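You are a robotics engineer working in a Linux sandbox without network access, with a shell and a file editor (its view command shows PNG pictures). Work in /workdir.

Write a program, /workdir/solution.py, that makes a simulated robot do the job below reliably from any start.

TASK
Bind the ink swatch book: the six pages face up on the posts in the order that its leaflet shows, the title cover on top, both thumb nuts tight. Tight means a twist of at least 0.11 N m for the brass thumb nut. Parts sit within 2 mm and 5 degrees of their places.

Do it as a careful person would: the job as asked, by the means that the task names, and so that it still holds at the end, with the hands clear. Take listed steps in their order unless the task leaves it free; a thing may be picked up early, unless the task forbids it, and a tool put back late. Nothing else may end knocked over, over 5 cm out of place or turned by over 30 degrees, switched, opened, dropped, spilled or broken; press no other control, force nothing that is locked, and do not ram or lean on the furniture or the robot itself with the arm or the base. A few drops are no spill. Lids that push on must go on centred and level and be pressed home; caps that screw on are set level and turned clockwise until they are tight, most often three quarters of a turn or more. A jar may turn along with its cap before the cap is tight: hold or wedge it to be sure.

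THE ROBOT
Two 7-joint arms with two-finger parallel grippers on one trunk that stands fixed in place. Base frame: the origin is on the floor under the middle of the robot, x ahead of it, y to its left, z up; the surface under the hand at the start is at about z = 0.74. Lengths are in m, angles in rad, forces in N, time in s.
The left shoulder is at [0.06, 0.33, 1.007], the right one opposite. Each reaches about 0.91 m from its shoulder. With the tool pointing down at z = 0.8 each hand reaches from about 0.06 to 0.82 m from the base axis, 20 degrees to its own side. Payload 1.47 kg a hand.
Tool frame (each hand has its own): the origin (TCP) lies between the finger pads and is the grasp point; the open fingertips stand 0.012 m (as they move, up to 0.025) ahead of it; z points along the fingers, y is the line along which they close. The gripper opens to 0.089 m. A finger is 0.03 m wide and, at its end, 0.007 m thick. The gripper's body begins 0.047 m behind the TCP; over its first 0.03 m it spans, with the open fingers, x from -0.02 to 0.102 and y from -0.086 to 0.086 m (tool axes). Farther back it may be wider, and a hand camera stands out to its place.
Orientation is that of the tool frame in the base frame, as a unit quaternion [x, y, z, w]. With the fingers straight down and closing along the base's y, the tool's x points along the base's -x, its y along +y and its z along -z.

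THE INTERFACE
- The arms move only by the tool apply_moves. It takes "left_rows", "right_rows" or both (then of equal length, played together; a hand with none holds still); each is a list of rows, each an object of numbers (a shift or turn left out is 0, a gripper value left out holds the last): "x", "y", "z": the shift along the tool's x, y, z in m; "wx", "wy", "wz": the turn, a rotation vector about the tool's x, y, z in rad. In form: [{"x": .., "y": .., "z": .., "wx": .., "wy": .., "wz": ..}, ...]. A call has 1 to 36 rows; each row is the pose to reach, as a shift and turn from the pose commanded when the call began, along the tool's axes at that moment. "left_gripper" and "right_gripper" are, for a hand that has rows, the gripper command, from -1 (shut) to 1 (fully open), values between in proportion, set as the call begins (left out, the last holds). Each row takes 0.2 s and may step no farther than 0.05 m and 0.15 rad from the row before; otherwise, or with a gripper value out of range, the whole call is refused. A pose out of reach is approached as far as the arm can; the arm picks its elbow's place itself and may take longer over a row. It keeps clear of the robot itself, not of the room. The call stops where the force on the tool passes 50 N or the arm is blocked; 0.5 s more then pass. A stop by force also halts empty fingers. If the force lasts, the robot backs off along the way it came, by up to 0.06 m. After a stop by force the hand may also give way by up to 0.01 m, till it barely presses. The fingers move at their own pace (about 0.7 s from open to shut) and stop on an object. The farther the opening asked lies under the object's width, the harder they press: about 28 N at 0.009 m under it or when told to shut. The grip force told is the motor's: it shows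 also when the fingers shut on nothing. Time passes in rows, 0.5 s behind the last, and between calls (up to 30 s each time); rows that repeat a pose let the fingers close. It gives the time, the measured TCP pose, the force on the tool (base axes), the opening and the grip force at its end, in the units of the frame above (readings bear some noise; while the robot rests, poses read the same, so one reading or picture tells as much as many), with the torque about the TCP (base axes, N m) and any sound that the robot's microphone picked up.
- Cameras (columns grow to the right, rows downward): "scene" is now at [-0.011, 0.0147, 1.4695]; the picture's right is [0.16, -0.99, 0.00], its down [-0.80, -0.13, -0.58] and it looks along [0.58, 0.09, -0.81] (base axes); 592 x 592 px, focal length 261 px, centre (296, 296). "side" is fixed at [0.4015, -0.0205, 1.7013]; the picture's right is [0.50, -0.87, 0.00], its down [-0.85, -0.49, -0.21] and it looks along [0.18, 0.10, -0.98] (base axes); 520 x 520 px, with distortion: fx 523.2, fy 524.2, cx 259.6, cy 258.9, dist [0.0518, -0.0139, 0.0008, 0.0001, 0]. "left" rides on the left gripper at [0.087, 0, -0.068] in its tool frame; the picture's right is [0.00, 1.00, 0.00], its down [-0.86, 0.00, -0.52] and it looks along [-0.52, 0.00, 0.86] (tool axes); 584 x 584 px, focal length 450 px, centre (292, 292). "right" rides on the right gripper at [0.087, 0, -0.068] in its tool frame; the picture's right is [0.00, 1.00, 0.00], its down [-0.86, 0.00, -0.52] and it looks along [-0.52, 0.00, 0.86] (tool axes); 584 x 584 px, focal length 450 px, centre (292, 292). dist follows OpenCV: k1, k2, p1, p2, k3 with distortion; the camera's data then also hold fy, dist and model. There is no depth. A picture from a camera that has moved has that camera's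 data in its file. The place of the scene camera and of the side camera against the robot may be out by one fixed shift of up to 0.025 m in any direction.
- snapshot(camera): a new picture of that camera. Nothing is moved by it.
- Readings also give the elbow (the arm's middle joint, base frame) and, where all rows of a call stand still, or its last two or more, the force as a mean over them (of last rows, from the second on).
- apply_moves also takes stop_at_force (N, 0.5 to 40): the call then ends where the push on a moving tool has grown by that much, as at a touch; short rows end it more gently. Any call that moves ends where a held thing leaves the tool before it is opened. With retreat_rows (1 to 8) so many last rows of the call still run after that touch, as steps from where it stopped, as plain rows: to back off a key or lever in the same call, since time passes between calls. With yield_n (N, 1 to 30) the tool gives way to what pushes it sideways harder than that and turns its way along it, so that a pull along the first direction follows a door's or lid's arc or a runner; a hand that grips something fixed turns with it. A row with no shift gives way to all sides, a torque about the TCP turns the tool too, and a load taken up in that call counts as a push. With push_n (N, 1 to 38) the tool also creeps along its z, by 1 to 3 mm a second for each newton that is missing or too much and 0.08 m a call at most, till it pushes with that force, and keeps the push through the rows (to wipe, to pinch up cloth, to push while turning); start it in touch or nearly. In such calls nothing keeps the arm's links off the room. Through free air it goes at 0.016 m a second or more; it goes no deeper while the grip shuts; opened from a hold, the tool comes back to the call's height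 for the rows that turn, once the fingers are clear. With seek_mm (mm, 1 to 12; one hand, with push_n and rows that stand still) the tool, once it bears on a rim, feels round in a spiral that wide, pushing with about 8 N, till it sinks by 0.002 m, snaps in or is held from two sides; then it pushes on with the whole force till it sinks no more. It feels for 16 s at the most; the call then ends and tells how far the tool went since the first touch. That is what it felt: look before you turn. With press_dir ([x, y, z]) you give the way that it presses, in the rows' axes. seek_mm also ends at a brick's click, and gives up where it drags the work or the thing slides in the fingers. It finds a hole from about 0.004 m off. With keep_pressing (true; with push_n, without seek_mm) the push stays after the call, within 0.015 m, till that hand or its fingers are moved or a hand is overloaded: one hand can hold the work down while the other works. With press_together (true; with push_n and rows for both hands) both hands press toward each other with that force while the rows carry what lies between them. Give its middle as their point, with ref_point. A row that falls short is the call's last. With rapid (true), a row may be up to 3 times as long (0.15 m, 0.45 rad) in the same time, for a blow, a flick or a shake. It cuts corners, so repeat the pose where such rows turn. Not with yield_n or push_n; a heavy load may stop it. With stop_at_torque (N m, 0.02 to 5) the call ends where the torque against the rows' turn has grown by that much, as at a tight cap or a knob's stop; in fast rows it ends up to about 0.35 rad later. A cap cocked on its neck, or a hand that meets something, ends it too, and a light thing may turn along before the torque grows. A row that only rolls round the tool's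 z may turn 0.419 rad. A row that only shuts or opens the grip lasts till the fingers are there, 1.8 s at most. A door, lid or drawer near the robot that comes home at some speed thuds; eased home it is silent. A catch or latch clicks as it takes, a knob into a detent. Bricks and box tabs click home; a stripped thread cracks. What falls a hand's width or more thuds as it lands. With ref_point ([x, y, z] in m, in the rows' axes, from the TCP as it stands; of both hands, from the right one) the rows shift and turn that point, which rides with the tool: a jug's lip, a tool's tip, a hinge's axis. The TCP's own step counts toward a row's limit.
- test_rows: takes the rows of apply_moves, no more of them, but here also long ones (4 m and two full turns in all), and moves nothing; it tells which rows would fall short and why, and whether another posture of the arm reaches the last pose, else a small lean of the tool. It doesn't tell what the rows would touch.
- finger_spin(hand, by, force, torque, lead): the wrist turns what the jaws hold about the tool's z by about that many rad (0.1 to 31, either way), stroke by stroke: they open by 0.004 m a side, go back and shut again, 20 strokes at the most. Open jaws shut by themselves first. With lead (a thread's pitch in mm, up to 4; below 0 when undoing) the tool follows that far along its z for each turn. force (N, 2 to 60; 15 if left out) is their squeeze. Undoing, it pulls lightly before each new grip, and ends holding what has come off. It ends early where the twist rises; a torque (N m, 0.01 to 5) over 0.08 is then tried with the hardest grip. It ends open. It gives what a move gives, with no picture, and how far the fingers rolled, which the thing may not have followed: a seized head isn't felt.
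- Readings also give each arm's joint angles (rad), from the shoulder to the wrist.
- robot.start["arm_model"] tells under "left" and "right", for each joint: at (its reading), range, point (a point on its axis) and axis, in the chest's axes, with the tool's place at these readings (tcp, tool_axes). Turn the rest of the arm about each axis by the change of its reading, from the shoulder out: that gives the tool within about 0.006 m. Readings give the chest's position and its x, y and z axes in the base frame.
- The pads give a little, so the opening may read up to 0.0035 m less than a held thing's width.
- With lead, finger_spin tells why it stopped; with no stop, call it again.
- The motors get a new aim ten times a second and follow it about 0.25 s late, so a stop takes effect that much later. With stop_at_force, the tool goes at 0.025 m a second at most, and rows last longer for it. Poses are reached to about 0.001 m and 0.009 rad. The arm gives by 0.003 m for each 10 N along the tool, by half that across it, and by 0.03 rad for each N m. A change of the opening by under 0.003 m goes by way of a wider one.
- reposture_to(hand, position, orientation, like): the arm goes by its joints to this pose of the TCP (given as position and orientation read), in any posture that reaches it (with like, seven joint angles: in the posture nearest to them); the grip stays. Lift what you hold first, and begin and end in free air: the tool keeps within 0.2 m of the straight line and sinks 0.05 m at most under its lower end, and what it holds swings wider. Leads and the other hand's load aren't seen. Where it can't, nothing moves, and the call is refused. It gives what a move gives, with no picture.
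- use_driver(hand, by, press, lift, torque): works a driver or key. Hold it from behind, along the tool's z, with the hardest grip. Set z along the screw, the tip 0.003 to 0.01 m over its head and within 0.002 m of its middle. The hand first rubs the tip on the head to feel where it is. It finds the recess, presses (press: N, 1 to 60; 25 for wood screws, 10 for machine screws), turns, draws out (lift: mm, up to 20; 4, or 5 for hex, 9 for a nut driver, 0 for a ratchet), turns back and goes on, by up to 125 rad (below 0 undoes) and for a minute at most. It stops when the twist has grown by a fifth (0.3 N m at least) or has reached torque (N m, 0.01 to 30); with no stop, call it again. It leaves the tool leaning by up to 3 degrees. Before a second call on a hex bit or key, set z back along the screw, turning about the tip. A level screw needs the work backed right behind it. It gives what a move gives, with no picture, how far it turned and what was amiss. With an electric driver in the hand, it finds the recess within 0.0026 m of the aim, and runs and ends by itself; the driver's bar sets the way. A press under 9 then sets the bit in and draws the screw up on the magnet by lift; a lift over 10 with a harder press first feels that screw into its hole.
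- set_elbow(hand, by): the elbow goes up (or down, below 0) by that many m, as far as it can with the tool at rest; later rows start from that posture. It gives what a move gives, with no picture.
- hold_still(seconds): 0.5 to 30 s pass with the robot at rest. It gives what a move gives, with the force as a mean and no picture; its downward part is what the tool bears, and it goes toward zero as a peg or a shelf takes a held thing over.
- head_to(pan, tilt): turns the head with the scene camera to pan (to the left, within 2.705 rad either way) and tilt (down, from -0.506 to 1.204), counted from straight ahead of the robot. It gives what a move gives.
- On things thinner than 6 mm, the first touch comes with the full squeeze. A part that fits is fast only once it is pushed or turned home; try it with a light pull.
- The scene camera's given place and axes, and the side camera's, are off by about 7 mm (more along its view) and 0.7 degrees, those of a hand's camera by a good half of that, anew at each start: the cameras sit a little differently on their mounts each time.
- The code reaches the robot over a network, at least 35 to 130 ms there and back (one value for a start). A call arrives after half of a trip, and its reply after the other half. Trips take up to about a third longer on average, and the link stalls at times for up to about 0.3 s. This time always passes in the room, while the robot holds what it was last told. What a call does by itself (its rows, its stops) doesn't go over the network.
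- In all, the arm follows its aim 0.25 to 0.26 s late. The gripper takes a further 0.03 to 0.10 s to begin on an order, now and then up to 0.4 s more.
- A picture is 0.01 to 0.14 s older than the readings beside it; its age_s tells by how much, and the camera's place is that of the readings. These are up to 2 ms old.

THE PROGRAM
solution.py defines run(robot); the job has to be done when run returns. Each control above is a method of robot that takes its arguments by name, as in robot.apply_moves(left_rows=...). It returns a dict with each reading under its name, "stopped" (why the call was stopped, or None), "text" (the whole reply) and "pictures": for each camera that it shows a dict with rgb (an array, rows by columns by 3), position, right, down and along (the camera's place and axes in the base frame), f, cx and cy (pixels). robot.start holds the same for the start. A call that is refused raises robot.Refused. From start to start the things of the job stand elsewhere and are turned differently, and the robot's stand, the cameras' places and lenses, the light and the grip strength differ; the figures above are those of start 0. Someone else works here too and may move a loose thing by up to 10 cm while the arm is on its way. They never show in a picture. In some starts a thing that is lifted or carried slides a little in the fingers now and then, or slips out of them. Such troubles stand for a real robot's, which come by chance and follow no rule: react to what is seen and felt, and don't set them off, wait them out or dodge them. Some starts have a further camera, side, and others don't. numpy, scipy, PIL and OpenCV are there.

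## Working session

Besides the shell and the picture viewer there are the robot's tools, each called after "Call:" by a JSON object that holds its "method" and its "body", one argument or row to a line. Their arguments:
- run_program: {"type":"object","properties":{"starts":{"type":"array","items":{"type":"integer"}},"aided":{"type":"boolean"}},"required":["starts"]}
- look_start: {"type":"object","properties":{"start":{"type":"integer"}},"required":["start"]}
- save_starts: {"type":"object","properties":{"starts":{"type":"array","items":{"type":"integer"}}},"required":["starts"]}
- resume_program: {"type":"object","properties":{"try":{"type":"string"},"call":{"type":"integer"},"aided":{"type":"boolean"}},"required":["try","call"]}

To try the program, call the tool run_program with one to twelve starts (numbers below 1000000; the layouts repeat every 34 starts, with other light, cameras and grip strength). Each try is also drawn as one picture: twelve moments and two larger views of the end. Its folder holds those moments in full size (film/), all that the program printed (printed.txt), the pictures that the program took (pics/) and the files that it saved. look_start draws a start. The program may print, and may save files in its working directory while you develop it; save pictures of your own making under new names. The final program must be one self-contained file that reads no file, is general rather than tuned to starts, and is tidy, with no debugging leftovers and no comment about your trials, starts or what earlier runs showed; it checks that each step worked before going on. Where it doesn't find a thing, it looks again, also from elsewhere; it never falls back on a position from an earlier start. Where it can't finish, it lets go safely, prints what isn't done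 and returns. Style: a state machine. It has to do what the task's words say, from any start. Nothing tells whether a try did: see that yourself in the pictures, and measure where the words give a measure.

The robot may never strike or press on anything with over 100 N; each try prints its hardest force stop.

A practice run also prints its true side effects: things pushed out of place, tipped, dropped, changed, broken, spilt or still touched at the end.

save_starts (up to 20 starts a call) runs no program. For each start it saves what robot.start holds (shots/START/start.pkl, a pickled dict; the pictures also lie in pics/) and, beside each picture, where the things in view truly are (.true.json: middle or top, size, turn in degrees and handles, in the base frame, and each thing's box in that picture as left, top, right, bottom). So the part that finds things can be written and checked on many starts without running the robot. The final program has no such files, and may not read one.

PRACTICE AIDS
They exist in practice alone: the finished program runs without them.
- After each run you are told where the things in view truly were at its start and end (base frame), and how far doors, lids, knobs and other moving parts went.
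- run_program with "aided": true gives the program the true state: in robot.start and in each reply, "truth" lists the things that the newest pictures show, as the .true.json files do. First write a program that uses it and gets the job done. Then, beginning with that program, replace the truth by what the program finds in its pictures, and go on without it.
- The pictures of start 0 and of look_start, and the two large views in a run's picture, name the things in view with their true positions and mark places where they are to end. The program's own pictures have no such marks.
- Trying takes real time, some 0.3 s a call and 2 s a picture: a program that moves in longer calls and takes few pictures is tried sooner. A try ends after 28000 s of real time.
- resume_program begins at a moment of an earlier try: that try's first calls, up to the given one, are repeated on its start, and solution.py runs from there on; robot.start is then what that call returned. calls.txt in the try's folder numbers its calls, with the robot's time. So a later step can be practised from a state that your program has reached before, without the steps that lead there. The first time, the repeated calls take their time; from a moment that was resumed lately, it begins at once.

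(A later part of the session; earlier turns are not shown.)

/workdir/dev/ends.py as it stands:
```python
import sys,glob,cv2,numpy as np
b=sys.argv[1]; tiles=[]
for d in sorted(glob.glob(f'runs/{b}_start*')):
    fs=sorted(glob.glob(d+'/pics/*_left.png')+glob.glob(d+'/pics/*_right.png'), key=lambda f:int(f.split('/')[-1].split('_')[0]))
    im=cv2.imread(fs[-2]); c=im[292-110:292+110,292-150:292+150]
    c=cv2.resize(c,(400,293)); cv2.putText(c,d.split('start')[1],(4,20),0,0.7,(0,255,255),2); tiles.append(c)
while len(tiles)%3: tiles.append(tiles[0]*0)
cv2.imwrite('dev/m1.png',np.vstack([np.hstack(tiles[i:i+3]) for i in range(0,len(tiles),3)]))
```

View /workdir/dev/m1.png

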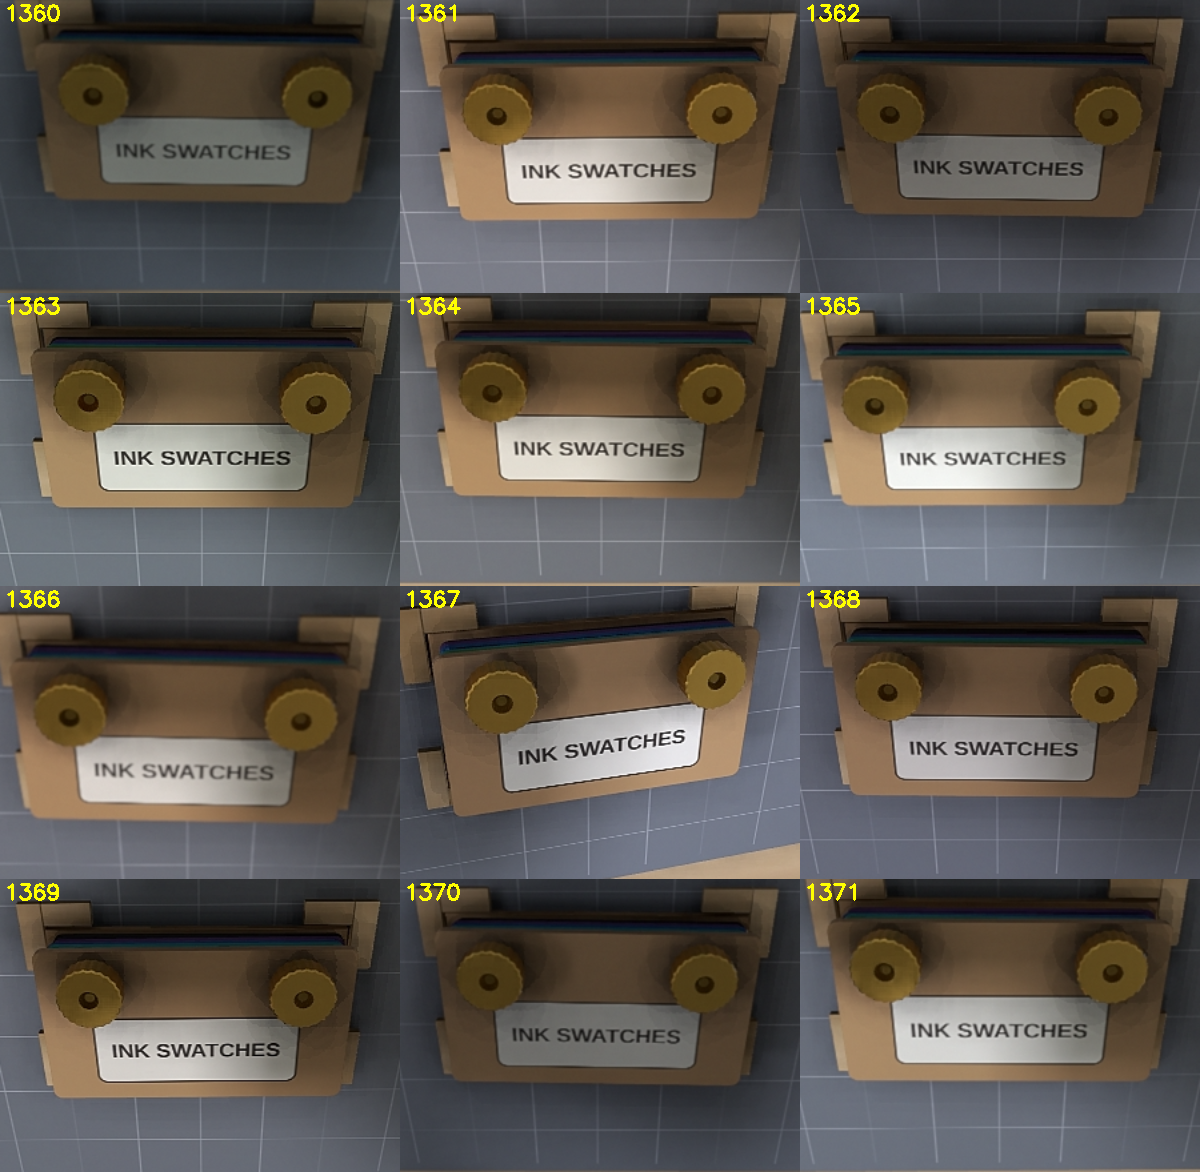

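Call:
{"method": "run_program", "body": {
  "starts": [1372,1373,1374,1375,1376,1377,1378,1379,1380,1381,1382,1383]
}}

```text
start 1372: the program ran to its end; ended at 1061 s after 451 calls; force stops 0; side effects: none; picture: runs/036_start1372/film.png
truly, at the start (base frame, m): black swatch page middle [0.54, -0.23, 0.761], turned 3.0 degrees; purple swatch page middle [0.54, 0.085, 0.761], turned -2.0 degrees; blue swatch page middle [0.54, -0.315, 0.761], turned 178.0 degrees; teal swatch page middle [0.54, 0.255, 0.761], turned 1.0 degrees; green swatch page middle [0.54, 0.17, 0.761], turned -178.0 degrees; red swatch page middle [0.54, -0.145, 0.761], turned -3.0 degrees; title cover middle [0.66, 0.05, 0.761], turned -93.0 degrees; brass thumb nut middle [0.625, -0.134, 0.757], turned 86.0 degrees; brass thumb nut middle [0.453, -0.273, 0.75], turned -90.0 degrees; post cover middle [0.55, -0.03, 0.767], turned -90.0 degrees; grey project board middle [0.585, -0.03, 0.75], turned -90.0 degrees
truly, at the end (base frame, m): black swatch page middle [0.549, -0.029, 0.756], turned -90.0 degrees; purple swatch page middle [0.549, -0.029, 0.759], turned -90.0 degrees; blue swatch page middle [0.549, -0.03, 0.761], turned -90.0 degrees; teal swatch page middle [0.549, -0.029, 0.764], turned -90.0 degrees; green swatch page middle [0.549, -0.029, 0.766], turned -91.0 degrees; red swatch page middle [0.549, -0.029, 0.768], turned -90.0 degrees; title cover middle [0.549, -0.029, 0.771], turned -90.0 degrees; brass thumb nut middle [0.566, -0.061, 0.778], turned 30.0 degrees; brass thumb nut middle [0.566, 0.003, 0.778], turned 172.0 degrees; address label middle [0.526, 0.66, 0.815], turned -90.0 degrees; label feeder middle [0.566, 0.66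, 0.777], turned -90.0 degrees; post cover middle [0.549, -0.029, 0.767], turned -90.0 degrees; grey project board middle [0.585, -0.03, 0.75], turned -90.0 degrees; swatch book leaflet middle [0.869, 0.068, 0.873], turned -87.0 degrees

start 1373: the program ran to its end; ended at 1131 s after 431 calls; force stops 0; side effects: none; picture: runs/036_start1373/film.png
truly, at the start (base frame, m): black swatch page middle [0.54, -0.13, 0.761], turned 3.0 degrees; purple swatch page middle [0.54, 0.185, 0.761], turned -2.0 degrees; blue swatch page middle [0.54, -0.215, 0.761], turned 178.0 degrees; teal swatch page middle [0.54, 0.355, 0.761], turned 1.0 degrees; green swatch page middle [0.54, 0.27, 0.761], turned -178.0 degrees; red swatch page middle [0.54, -0.045, 0.761], turned -3.0 degrees; title cover middle [0.66, 0.15, 0.761], turned -93.0 degrees; brass thumb nut middle [0.662, 0.349, 0.757], turned 13.0 degrees; brass thumb nut middle [0.622, -0.203, 0.757], turned 129.0 degrees; post cover middle [0.55, 0.07, 0.767], turned -90.0 degrees; grey project board middle [0.585, 0.07, 0.75], turned -90.0 degrees
truly, at the end (base frame, m): black swatch page middle [0.549, 0.071, 0.756], turned -90.0 degrees; purple swatch page middle [0.55, 0.071, 0.759], turned -90.0 degrees; blue swatch page middle [0.549, 0.071, 0.761], turned -90.0 degrees; teal swatch page middle [0.549, 0.071, 0.764], turned -90.0 degrees; green swatch page middle [0.55, 0.07, 0.766], turned -90.0 degrees; red swatch page middle [0.549, 0.071, 0.768], turned -90.0 degrees; title cover middle [0.549, 0.071, 0.771], turned -90.0 degrees; brass thumb nut middle [0.567, 0.103, 0.778], turned -26.0 degrees; brass thumb nut middle [0.566, 0.039, 0.778], turned 41.0 degrees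; address label middle [0.525, 0.76, 0.815], turned -90.0 degrees; label feeder middle [0.566, 0.76, 0.777], turned -90.0 degrees; post cover middle [0.55, 0.071, 0.767], turned -90.0 degrees; grey project board middle [0.585, 0.07, 0.75], turned -90.0 degrees

start 1374: the program ran to its end; ended at 1065 s after 419 calls; force stops 0; side effects: none; picture: runs/036_start1374/film.png
truly, at the start (base frame, m): black swatch page middle [0.54, -0.13, 0.761], turned 3.0 degrees; purple swatch page middle [0.54, 0.185, 0.761], turned -2.0 degrees; blue swatch page middle [0.54, -0.215, 0.761], turned 178.0 degrees; teal swatch page middle [0.54, 0.355, 0.761], turned 1.0 degrees; green swatch page middle [0.54, 0.27, 0.761], turned -178.0 degrees; red swatch page middle [0.54, -0.045, 0.761], turned -3.0 degrees; title cover middle [0.66, 0.15, 0.761], turned -93.0 degrees; brass thumb nut middle [0.722, 0.199, 0.745], turned -15.0 degrees; brass thumb nut middle [0.718, -0.022, 0.749], turned 115.0 degrees; post cover middle [0.55, 0.07, 0.767], turned -90.0 degrees; grey project board middle [0.585, 0.07, 0.75], turned -90.0 degrees
truly, at the end (base frame, m): black swatch page middle [0.549, 0.07, 0.756], turned -89.0 degrees; purple swatch page middle [0.549, 0.071, 0.759], turned -90.0 degrees; blue swatch page middle [0.55, 0.07, 0.761], turned -90.0 degrees; teal swatch page middle [0.549, 0.07, 0.764], turned -90.0 degrees; green swatch page middle [0.55, 0.07, 0.766], turned -90.0 degrees; red swatch page middle [0.55, 0.071, 0.768], turned -90.0 degrees; title cover middle [0.55, 0.071, 0.771], turned -90.0 degrees; brass thumb nut middle [0.566, 0.102, 0.778], turned -85.0 degrees; brass thumb nut middle [0.566, 0.038, 0.778],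 turned -23.0 degrees; address label middle [0.526, 0.76, 0.815], turned -90.0 degrees; label feeder middle [0.566, 0.76, 0.777], turned -90.0 degrees; swatch book leaflet middle [0.866, 0.17, 0.873], turned -87.0 degrees; post cover middle [0.549, 0.07, 0.767], turned -90.0 degrees; grey project board middle [0.585, 0.07, 0.75], turned -90.0 degrees

start 1375: the program ran to its end; ended at 1062 s after 397 calls; force stops 0; side effects: none; picture: runs/036_start1375/film.png
truly, at the start (base frame, m): black swatch page middle [0.54, -0.23, 0.761], turned 3.0 degrees; purple swatch page middle [0.54, 0.085, 0.761], turned -2.0 degrees; blue swatch page middle [0.54, -0.315, 0.761], turned 178.0 degrees; teal swatch page middle [0.54, 0.255, 0.761], turned 1.0 degrees; green swatch page middle [0.54, 0.17, 0.761], turned -178.0 degrees; red swatch page middle [0.54, -0.145, 0.761], turned -3.0 degrees; title cover middle [0.66, 0.05, 0.761], turned -93.0 degrees; brass thumb nut middle [0.72, -0.082, 0.747], turned 38.0 degrees; brass thumb nut middle [0.625, -0.347, 0.757], turned 103.0 degrees; post cover middle [0.55, -0.03, 0.767], turned -90.0 degrees; grey project board middle [0.585, -0.03, 0.75], turned -90.0 degrees
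truly, at the end (base frame, m): black swatch page middle [0.549, -0.03, 0.756], turned -89.0 degrees; purple swatch page middle [0.549, -0.029, 0.759], turned -89.0 degrees; blue swatch page middle [0.549, -0.029, 0.761], turned -89.0 degrees; teal swatch page middle [0.549, -0.03, 0.764], turned -90.0 degrees; green swatch page middle [0.549, -0.029, 0.766], turned -90.0 degrees; red swatch page middle [0.549, -0.029, 0.768], turned -90.0 degrees; title cover middle [0.549, -0.03, 0.771], turned -90.0 degrees; brass thumb nut middle [0.566, 0.003, 0.778], turned -34.0 degrees; brass thumb nut middle [0.566, -0.061, 0.778], turned 38.0 degrees; address label middle [0.525, 0.66, 0.815], turned -90.0 degrees; label feeder middle [0.566, 0.66, 0.777], turned -90.0 degrees; post cover middle [0.549, -0.029, 0.767], turned -90.0 degrees; grey project board middle [0.585, -0.03, 0.75], turned -90.0 degrees

start 1376: the program ran to its end; ended at 1121 s after 472 calls; force stops 0; side effects: none; picture: runs/036_start1376/film.png
truly, at the start (base frame, m): black swatch page middle [0.54, -0.13, 0.761], turned 3.0 degrees; purple swatch page middle [0.54, 0.185, 0.761], turned -2.0 degrees; blue swatch page middle [0.54, -0.215, 0.761], turned 178.0 degrees; teal swatch page middle [0.54, 0.355, 0.761], turned 1.0 degrees; green swatch page middle [0.54, 0.27, 0.761], turned -178.0 degrees; red swatch page middle [0.54, -0.045, 0.761], turned -3.0 degrees; title cover middle [0.66, 0.15, 0.761], turned -93.0 degrees; brass thumb nut middle [0.627, 0.31, 0.757], turned 19.0 degrees; brass thumb nut middle [0.647, 0.016, 0.757], turned 69.0 degrees; post cover middle [0.55, 0.07, 0.767], turned -90.0 degrees; grey project board middle [0.585, 0.07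, 0.75], turned -90.0 degrees
truly, at the end (base frame, m): black swatch page middle [0.55, 0.07, 0.756], turned -91.0 degrees; purple swatch page middle [0.55, 0.07, 0.759], turned -91.0 degrees; blue swatch page middle [0.55, 0.07, 0.761], turned -91.0 degrees; teal swatch page middle [0.55, 0.07, 0.764], turned -91.0 degrees; green swatch page middle [0.55, 0.07, 0.766], turned -91.0 degrees; red swatch page middle [0.55, 0.07, 0.768], turned -91.0 degrees; title cover middle [0.55, 0.07, 0.771], turned -91.0 degrees; brass thumb nut middle [0.567, 0.038, 0.778], turned -49.0 degrees; brass thumb nut middle [0.567, 0.102, 0.778], turned 22.0 degrees; address label middle [0.525, 0.76, 0.815], turned -90.0 degrees; label feeder middle [0.566, 0.76, 0.777], turned -90.0 degrees; post cover middle [0.55, 0.07, 0.767], turned -91.0 degrees; grey project board middle [0.585, 0.07, 0.75], turned -90.0 degrees

start 1377: the program ran to its end; ended at 1004 s after 406 calls; force stops 0; side effects: none; picture: runs/036_start1377/film.png
truly, at the start (base frame, m): black swatch page middle [0.54, -0.08, 0.761], turned 3.0 degrees; purple swatch page middle [0.54, 0.235, 0.761], turned -2.0 degrees; blue swatch page middle [0.54, -0.165, 0.761], turned 178.0 degrees; teal swatch page middle [0.54, 0.405, 0.761], turned 1.0 degrees; green swatch page middle [0.54, 0.32, 0.761], turned -178.0 degrees; red swatch page middle [0.54, 0.005, 0.761], turned -3.0 degrees; title cover middle [0.66, 0.2, 0.761], turned -93.0 degrees; brass thumb nut middle [0.489, 0.159, 0.757], turned -70.0 degrees; brass thumb nut middle [0.446, 0.047, 0.745], turned 13.0 degrees; post cover middle [0.55, 0.12, 0.767], turned -90.0 degrees; grey project board middle [0.585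, 0.12, 0.75], turned -90.0 degrees
truly, at the end (base frame, m): black swatch page middle [0.549, 0.119, 0.756], turned -90.0 degrees; purple swatch page middle [0.549, 0.12, 0.759], turned -90.0 degrees; blue swatch page middle [0.549, 0.119, 0.761], turned -90.0 degrees; teal swatch page middle [0.549, 0.119, 0.764], turned -90.0 degrees; green swatch page middle [0.549, 0.119, 0.766], turned -90.0 degrees; red swatch page middle [0.549, 0.119, 0.768], turned -90.0 degrees; title cover middle [0.549, 0.12, 0.771], turned -90.0 degrees; brass thumb nut middle [0.566, 0.152, 0.778], turned -125.0 degrees; brass thumb nut middle [0.567, 0.088, 0.778], turned -51.0 degrees; address label middle [0.526, 0.81, 0.815], turned -90.0 degrees; label feeder middle [0.566, 0.81, 0.777], turned -90.0 degrees; post cover middle [0.55, 0.12, 0.767], turned -90.0 degrees; grey project board middle [0.585, 0.12, 0.75], turned -90.0 degrees

start 1378: the program ran to its end; ended at 1165 s after 455 calls; force stops 0; side effects: none; picture: runs/036_start1378/film.png
truly, at the start (base frame, m): black swatch page middle [0.59, -0.13, 0.761], turned 3.0 degrees; purple swatch page middle [0.59, 0.185, 0.761], turned -2.0 degrees; blue swatch page middle [0.59, -0.215, 0.761], turned 178.0 degrees; teal swatch page middle [0.59, 0.355, 0.761], turned 1.0 degrees; green swatch page middle [0.59, 0.27, 0.761], turned -178.0 degrees; red swatch page middle [0.59, -0.045, 0.761], turned -3.0 degrees; title cover middle [0.71, 0.15, 0.761], turned -93.0 degrees; brass thumb nut middle [0.486, -0.199, 0.745], turned -102.0 degrees; brass thumb nut middle [0.73, -0.102, 0.757], turned 33.0 degrees; post cover middle [0.6, 0.07, 0.767], turned -90.0 degrees; grey project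 board middle [0.635, 0.07, 0.75], turned -90.0 degrees
truly, at the end (base frame, m): black swatch page middle [0.6, 0.069, 0.756], turned -90.0 degrees; purple swatch page middle [0.601, 0.07, 0.759], turned -90.0 degrees; blue swatch page middle [0.6, 0.069, 0.761], turned -91.0 degrees; teal swatch page middle [0.6, 0.069, 0.764], turned -90.0 degrees; green swatch page middle [0.6, 0.07, 0.766], turned -90.0 degrees; red swatch page middle [0.6, 0.07, 0.768], turned -90.0 degrees; title cover middle [0.6, 0.07, 0.771], turned -90.0 degrees; brass thumb nut middle [0.617, 0.038, 0.778], turned -62.0 degrees; brass thumb nut middle [0.617, 0.102, 0.778], turned -7.0 degrees; address label middle [0.576, 0.76, 0.815], turned -90.0 degrees; label feeder middle [0.616, 0.76, 0.777], turned -90.0 degrees; post cover middle [0.6, 0.07, 0.767], turned -91.0 degrees; grey project board middle [0.635, 0.07, 0.75], turned -90.0 degrees

start 1379: the program ran to its end; ended at 1210 s after 513 calls; force stops 0; side effects: none; picture: runs/036_start1379/film.png
truly, at the start (base frame, m): black swatch page middle [0.59, -0.28, 0.761], turned 3.0 degrees; purple swatch page middle [0.59, 0.035, 0.761], turned -2.0 degrees; blue swatch page middle [0.59, -0.365, 0.761], turned 178.0 degrees; teal swatch page middle [0.59, 0.205, 0.761], turned 1.0 degrees; green swatch page middle [0.59, 0.12, 0.761], turned -178.0 degrees; red swatch page middle [0.59, -0.195, 0.761], turned -3.0 degrees; title cover middle [0.71, 0.0, 0.761], turned -93.0 degrees; brass thumb nut middle [0.717, -0.24, 0.757], turned -128.0 degrees; brass thumb nut middle [0.543, -0.067, 0.757], turned 160.0 degrees; post cover middle [0.6, -0.08, 0.767], turned -90.0 degrees; grey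 project board middle [0.635, -0.08, 0.75], turned -90.0 degrees
truly, at the end (base frame, m): black swatch page middle [0.599, -0.08, 0.756], turned -91.0 degrees; purple swatch page middle [0.6, -0.08, 0.759], turned -90.0 degrees; blue swatch page middle [0.599, -0.081, 0.761], turned -91.0 degrees; teal swatch page middle [0.6, -0.08, 0.764], turned -91.0 degrees; green swatch page middle [0.6, -0.08, 0.766], turned -91.0 degrees; red swatch page middle [0.6, -0.08, 0.768], turned -91.0 degrees; title cover middle [0.6, -0.08, 0.771], turned -91.0 degrees; brass thumb nut middle [0.617, -0.112, 0.778], turned 180.0 degrees; brass thumb nut middle [0.617, -0.048, 0.778], turned 116.0 degrees; address label middle [0.576, 0.61, 0.815], turned -90.0 degrees; label feeder middle [0.616, 0.61, 0.777], turned -90.0 degrees; post cover middle [0.6, -0.08, 0.767], turned -91.0 degrees; grey project board middle [0.635, -0.08, 0.75], turned -90.0 degrees

start 1380: the program ran to its end; ended at 1104 s after 444 calls; force stops 0; side effects: none; picture: runs/036_start1380/film.png
truly, at the start (base frame, m): black swatch page middle [0.59, -0.18, 0.761], turned 3.0 degrees; purple swatch page middle [0.59, 0.135, 0.761], turned -2.0 degrees; blue swatch page middle [0.59, -0.265, 0.761], turned 178.0 degrees; teal swatch page middle [0.59, 0.305, 0.761], turned 1.0 degrees; green swatch page middle [0.59, 0.22, 0.761], turned -178.0 degrees; red swatch page middle [0.59, -0.095, 0.761], turned -3.0 degrees; title cover middle [0.71, 0.1, 0.761], turned -93.0 degrees; brass thumb nut middle [0.695, 0.24, 0.757], turned 139.0 degrees; brass thumb nut middle [0.537, 0.007, 0.757], turned -126.0 degrees; post cover middle [0.6, 0.02, 0.767], turned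 -90.0 degrees; grey project board middle [0.635, 0.02, 0.75], turned -90.0 degrees
truly, at the end (base frame, m): black swatch page middle [0.6, 0.019, 0.756], turned -91.0 degrees; purple swatch page middle [0.6, 0.02, 0.759], turned -90.0 degrees; blue swatch page middle [0.601, 0.02, 0.761], turned -90.0 degrees; teal swatch page middle [0.6, 0.02, 0.764], turned -91.0 degrees; green swatch page middle [0.6, 0.019, 0.766], turned -91.0 degrees; red swatch page middle [0.601, 0.02, 0.768], turned -91.0 degrees; title cover middle [0.601, 0.02, 0.771], turned -91.0 degrees; brass thumb nut middle [0.617, -0.012, 0.778], turned 77.0 degrees; brass thumb nut middle [0.617, 0.052, 0.778], turned -174.0 degrees; address label middle [0.575, 0.71, 0.815], turned -90.0 degrees; label feeder middle [0.616, 0.71, 0.777], turned -90.0 degrees; post cover middle [0.6, 0.02, 0.767], turned -91.0 degrees; grey project board middle [0.635, 0.02, 0.75], turned -90.0 degrees

start 1381: the program ran to its end; ended at 935 s after 381 calls; force stops 0; side effects: none; picture: runs/036_start1381/film.png
truly, at the start (base frame, m): black swatch page middle [0.59, -0.13, 0.761], turned 3.0 degrees; purple swatch page middle [0.59, 0.185, 0.761], turned -2.0 degrees; blue swatch page middle [0.59, -0.215, 0.761], turned 178.0 degrees; teal swatch page middle [0.59, 0.355, 0.761], turned 1.0 degrees; green swatch page middle [0.59, 0.27, 0.761], turned -178.0 degrees; red swatch page middle [0.59, -0.045, 0.761], turned -3.0 degrees; title cover middle [0.71, 0.15, 0.761], turned -93.0 degrees; brass thumb nut middle [0.683, -0.248, 0.757], turned -120.0 degrees; brass thumb nut middle [0.499, 0.111, 0.75], turned 90.0 degrees; post cover middle [0.6, 0.07, 0.767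], turned -90.0 degrees; grey project board middle [0.635, 0.07, 0.75], turned -90.0 degrees
truly, at the end (base frame, m): black swatch page middle [0.599, 0.071, 0.756], turned -90.0 degrees; purple swatch page middle [0.599, 0.071, 0.759], turned -90.0 degrees; blue swatch page middle [0.599, 0.071, 0.761], turned -90.0 degrees; teal swatch page middle [0.599, 0.071, 0.764], turned -91.0 degrees; green swatch page middle [0.599, 0.071, 0.766], turned -91.0 degrees; red swatch page middle [0.599, 0.071, 0.768], turned -90.0 degrees; title cover middle [0.599, 0.071, 0.771], turned -90.0 degrees; brass thumb nut middle [0.616, 0.039, 0.778], turned -177.0 degrees; brass thumb nut middle [0.616, 0.103, 0.778], turned -83.0 degrees; address label middle [0.575, 0.76, 0.815], turned -90.0 degrees; label feeder middle [0.616, 0.76, 0.777], turned -90.0 degrees; post cover middle [0.599, 0.071, 0.767], turned -90.0 degrees; grey project board middle [0.635, 0.07, 0.75], turned -90.0 degrees

start 1382: the program ran to its end; ended at 1115 s after 416 calls; force stops 0; side effects: none; picture: runs/036_start1382/film.png
truly, at the start (base frame, m): black swatch page middle [0.54, -0.18, 0.761], turned 3.0 degrees; purple swatch page middle [0.54, 0.135, 0.761], turned -2.0 degrees; blue swatch page middle [0.54, -0.265, 0.761], turned 178.0 degrees; teal swatch page middle [0.54, 0.305, 0.761], turned 1.0 degrees; green swatch page middle [0.54, 0.22, 0.761], turned -178.0 degrees; red swatch page middle [0.54, -0.095, 0.761], turned -3.0 degrees; title cover middle [0.66, 0.1, 0.761], turned -93.0 degrees; brass thumb nut middle [0.465, 0.164, 0.757], turned 173.0 degrees; brass thumb nut middle [0.702, 0.224, 0.757], turned 10.0 degrees; post cover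 middle [0.55, 0.02, 0.767], turned -90.0 degrees; grey project board middle [0.585, 0.02, 0.75], turned -90.0 degrees
truly, at the end (base frame, m): black swatch page middle [0.55, 0.02, 0.756], turned -90.0 degrees; purple swatch page middle [0.55, 0.02, 0.759], turned -91.0 degrees; blue swatch page middle [0.55, 0.02, 0.761], turned -91.0 degrees; teal swatch page middle [0.55, 0.02, 0.764], turned -91.0 degrees; green swatch page middle [0.55, 0.02, 0.766], turned -91.0 degrees; red swatch page middle [0.55, 0.02, 0.768], turned -91.0 degrees; title cover middle [0.55, 0.02, 0.771], turned -91.0 degrees; brass thumb nut middle [0.567, 0.052, 0.778], turned 121.0 degrees; brass thumb nut middle [0.567, -0.012, 0.778], turned -59.0 degrees; address label middle [0.525, 0.71, 0.815], turned -90.0 degrees; label feeder middle [0.566, 0.71, 0.777], turned -90.0 degrees; post cover middle [0.55, 0.02, 0.767], turned -91.0 degrees; grey project board middle [0.585, 0.02, 0.75], turned -90.0 degrees

start 1383: the program ran to its end; ended at 1006 s after 391 calls; force stops 0; side effects: none; picture: runs/036_start1383/film.png
truly, at the start (base frame, m): black swatch page middle [0.64, -0.13, 0.761], turned 3.0 degrees; purple swatch page middle [0.64, 0.185, 0.761], turned -2.0 degrees; blue swatch page middle [0.64, -0.215, 0.761], turned 178.0 degrees; teal swatch page middle [0.64, 0.355, 0.761], turned 1.0 degrees; green swatch page middle [0.64, 0.27, 0.761], turned -178.0 degrees; red swatch page middle [0.64, -0.045, 0.761], turned -3.0 degrees; title cover middle [0.76, 0.15, 0.761], turned -93.0 degrees; brass thumb nut middle [0.537, -0.196, 0.745], turned 147.0 degrees; brass thumb nut middle [0.515, -0.073, 0.745], turned -74.0 degrees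; post cover middle [0.65, 0.07, 0.767], turned -90.0 degrees; grey project board middle [0.685, 0.07, 0.75], turned -90.0 degrees
truly, at the end (base frame, m): black swatch page middle [0.65, 0.07, 0.756], turned -91.0 degrees; purple swatch page middle [0.65, 0.07, 0.759], turned -91.0 degrees; blue swatch page middle [0.649, 0.07, 0.761], turned -91.0 degrees; teal swatch page middle [0.65, 0.07, 0.764], turned -91.0 degrees; green swatch page middle [0.65, 0.07, 0.766], turned -91.0 degrees; red swatch page middle [0.65, 0.07, 0.768], turned -91.0 degrees; title cover middle [0.65, 0.07, 0.771], turned -91.0 degrees; brass thumb nut middle [0.667, 0.038, 0.778], turned 157.0 degrees; brass thumb nut middle [0.667, 0.102, 0.778], turned -141.0 degrees; address label middle [0.625, 0.76, 0.815], turned -90.0 degrees; label feeder middle [0.666, 0.76, 0.777], turned -90.0 degrees; post cover middle [0.65, 0.07, 0.767], turned -91.0 degrees
```

```bash
cd /workdir; md5sum solution.py /tmp/final_035.py; cat runs/036_*/printed.txt | wc -c; python3 dev/ends.py 036; python3 -c "
import cv2; i=cv2.imread('dev/m1.png'); cv2.imwrite('dev/m1.png',cv2.resize(i,None,fx=0.75,fy=0.75,interpolation=cv2.INTER_AREA))"
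```

```text
ee82786c4843034946b24e532407670c  solution.py
ee82786c4843034946b24e532407670c  /tmp/final_035.py
0
```

View /workdir/dev/m1.png

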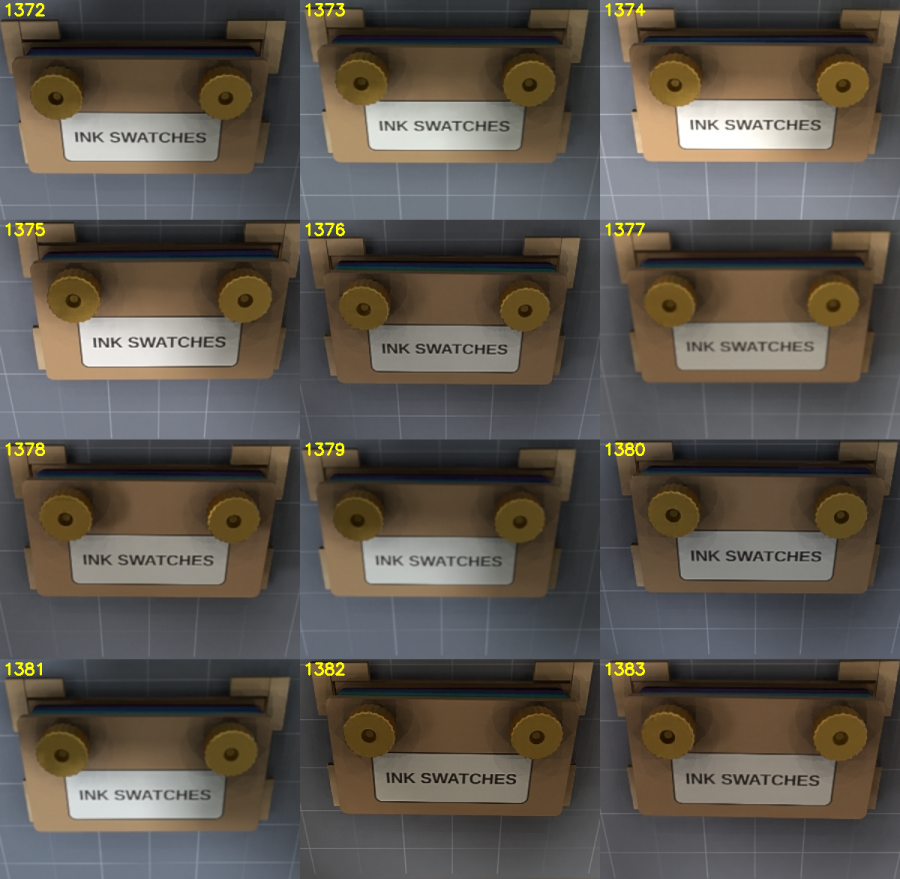

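```bash
cd /workdir && md5sum solution.py && wc -l solution.py && ls && ls dev && cat dev/searches.py && cat dev/strip.py && cat dev/ends.py
```

```text
ee82786c4843034946b24e532407670c  solution.py
2339 solution.py
dev
pics
runs
shots
solution.py
src
start0
ba0.py
bias.py
brief.py
build.sh
cache_009_start12.pkl
cache_009_start18.pkl
cache_010_start37.pkl
cache_010_start41.pkl
cache_010_start44.pkl
cache_010_start48.pkl
cache_010_start49.pkl
cache_010_start55.pkl
cache_010_start57.pkl
cache_010_start60.pkl
cache_010_start62.pkl
cache_010_start63.pkl
cache_010_start64.pkl
cache_010_start65.pkl
data.py
elbows.py
ends.py
ex1.py
ex10.py
ex11.py
ex12.py
ex13.py
ex14.py
ex15.py
ex16.py
ex2.py
ex3.py
ex4.py
ex5.py
ex6.py
ex7.py
ex8.py
ex9.py
grasps.py
kin.py
lib0.py
lib1.py
lib2.py
losses.py
m1.png
m2.png
m3.png
m4.png
meas.py
mont.py
moved.py
off.py
pushes.py
recs.py
resume.json
resume.py
searches.py
snaps.py
strip.py
sum.py
summ.py
t_bias.py
t_book.py
t_book2.py
t_book3.py
t_cal.py
t_dim.py
t_drift.py
t_drift2.py
t_find.py
t_gap.py
t_joint.py
t_lay.py
t_leaf.py
t_leaf2.py
t_leaf3.py
t_nut.py
t_plan.py
t_posts.py
t_push.py
t_reach.py
t_slide.py
t_slip.py
t_steep.py
t_steep2.py
t_upset.py
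t_wall.py
x0.npy
xp.py
xu.sh
z_dev.py
"""List the pictures of final-build runs that were taken to look for a part again; montage of the ones before."""
import sys,glob,json,math,cv2,numpy as np
sys.path.insert(0,'/workdir/dev')
exec(open('/workdir/src/a_head.py').read())
tiles=[]
for d in sorted(glob.glob(f'/workdir/runs/{sys.argv[1]}_start*')):
    fs=sorted(glob.glob(d+'/pics/*_left.png')+glob.glob(d+'/pics/*_right.png'), key=lambda f:int(f.split('/')[-1].split('_')[0]))
    fs=[f for f in fs if not f.split('/')[-1].startswith('000')]
    hits=[]; prev=False
    for i,f in enumerate(fs):
        j=json.load(open(f[:-4]+'.json')); p=np.array(j['position']); a=np.array(j['along'])
        far=(p[2]-0.758)/-a[2]>0.245 and i>12
        if far and not prev: hits.append(i)
        prev=far
    print(d.split('/')[-1],len(fs),hits)
    for i in hits:
        row=[cv2.resize(cv2.imread(fs[k]),(260,260)) for k in (i-2,i-1,i)]
        cv2.putText(row[0],f"{d.split('start')[1]} #{i}",(4,20),0,0.7,(0,255,255),2); tiles.append(np.hstack(row))
if len(tiles)%2: tiles.append(tiles[0]*0)
cv2.imwrite('/workdir/dev/m2.png',np.vstack([np.hstack(tiles[i:i+2]) for i in range(0,len(tiles),2)]))
import sys,glob,cv2,numpy as np
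d,a,b,out=sys.argv[1],int(sys.argv[2]),int(sys.argv[3]),sys.argv[4]
fs=sorted(glob.glob(f'/workdir/runs/{d}/pics/*_left.png')+glob.glob(f'/workdir/runs/{d}/pics/*_right.png'), key=lambda f:int(f.split('/')[-1].split('_')[0]))
fs=[f for f in fs if not f.split('/')[-1].startswith('000')]
t=[]
for i in range(a,min(b,len(fs))):
    im=cv2.resize(cv2.imread(fs[i]),(170,170)); cv2.putText(im,f"{i}{fs[i].split('_')[-1][0]}",(3,16),0,0.55,(0,255,255),2); t.append(im)
while len(t)%10: t.append(t[0]*0)
cv2.imwrite(out,np.vstack([np.hstack(t[i:i+10]) for i in range(0,len(t),10)]))
import sys,glob,cv2,numpy as np
b=sys.argv[1]; tiles=[]
for d in sorted(glob.glob(f'runs/{b}_start*')):
    fs=sorted(glob.glob(d+'/pics/*_left.png')+glob.glob(d+'/pics/*_right.png'), key=lambda f:int(f.split('/')[-1].split('_')[0]))
    im=cv2.imread(fs[-2]); c=im[292-110:292+110,292-150:292+150]
    c=cv2.resize(c,(400,293)); cv2.putText(c,d.split('start')[1],(4,20),0,0.7,(0,255,255),2); tiles.append(c)
while len(tiles)%3: tiles.append(tiles[0]*0)
cv2.imwrite('dev/m1.png',np.vstack([np.hstack(tiles[i:i+3]) for i in range(0,len(tiles),3)]))
```

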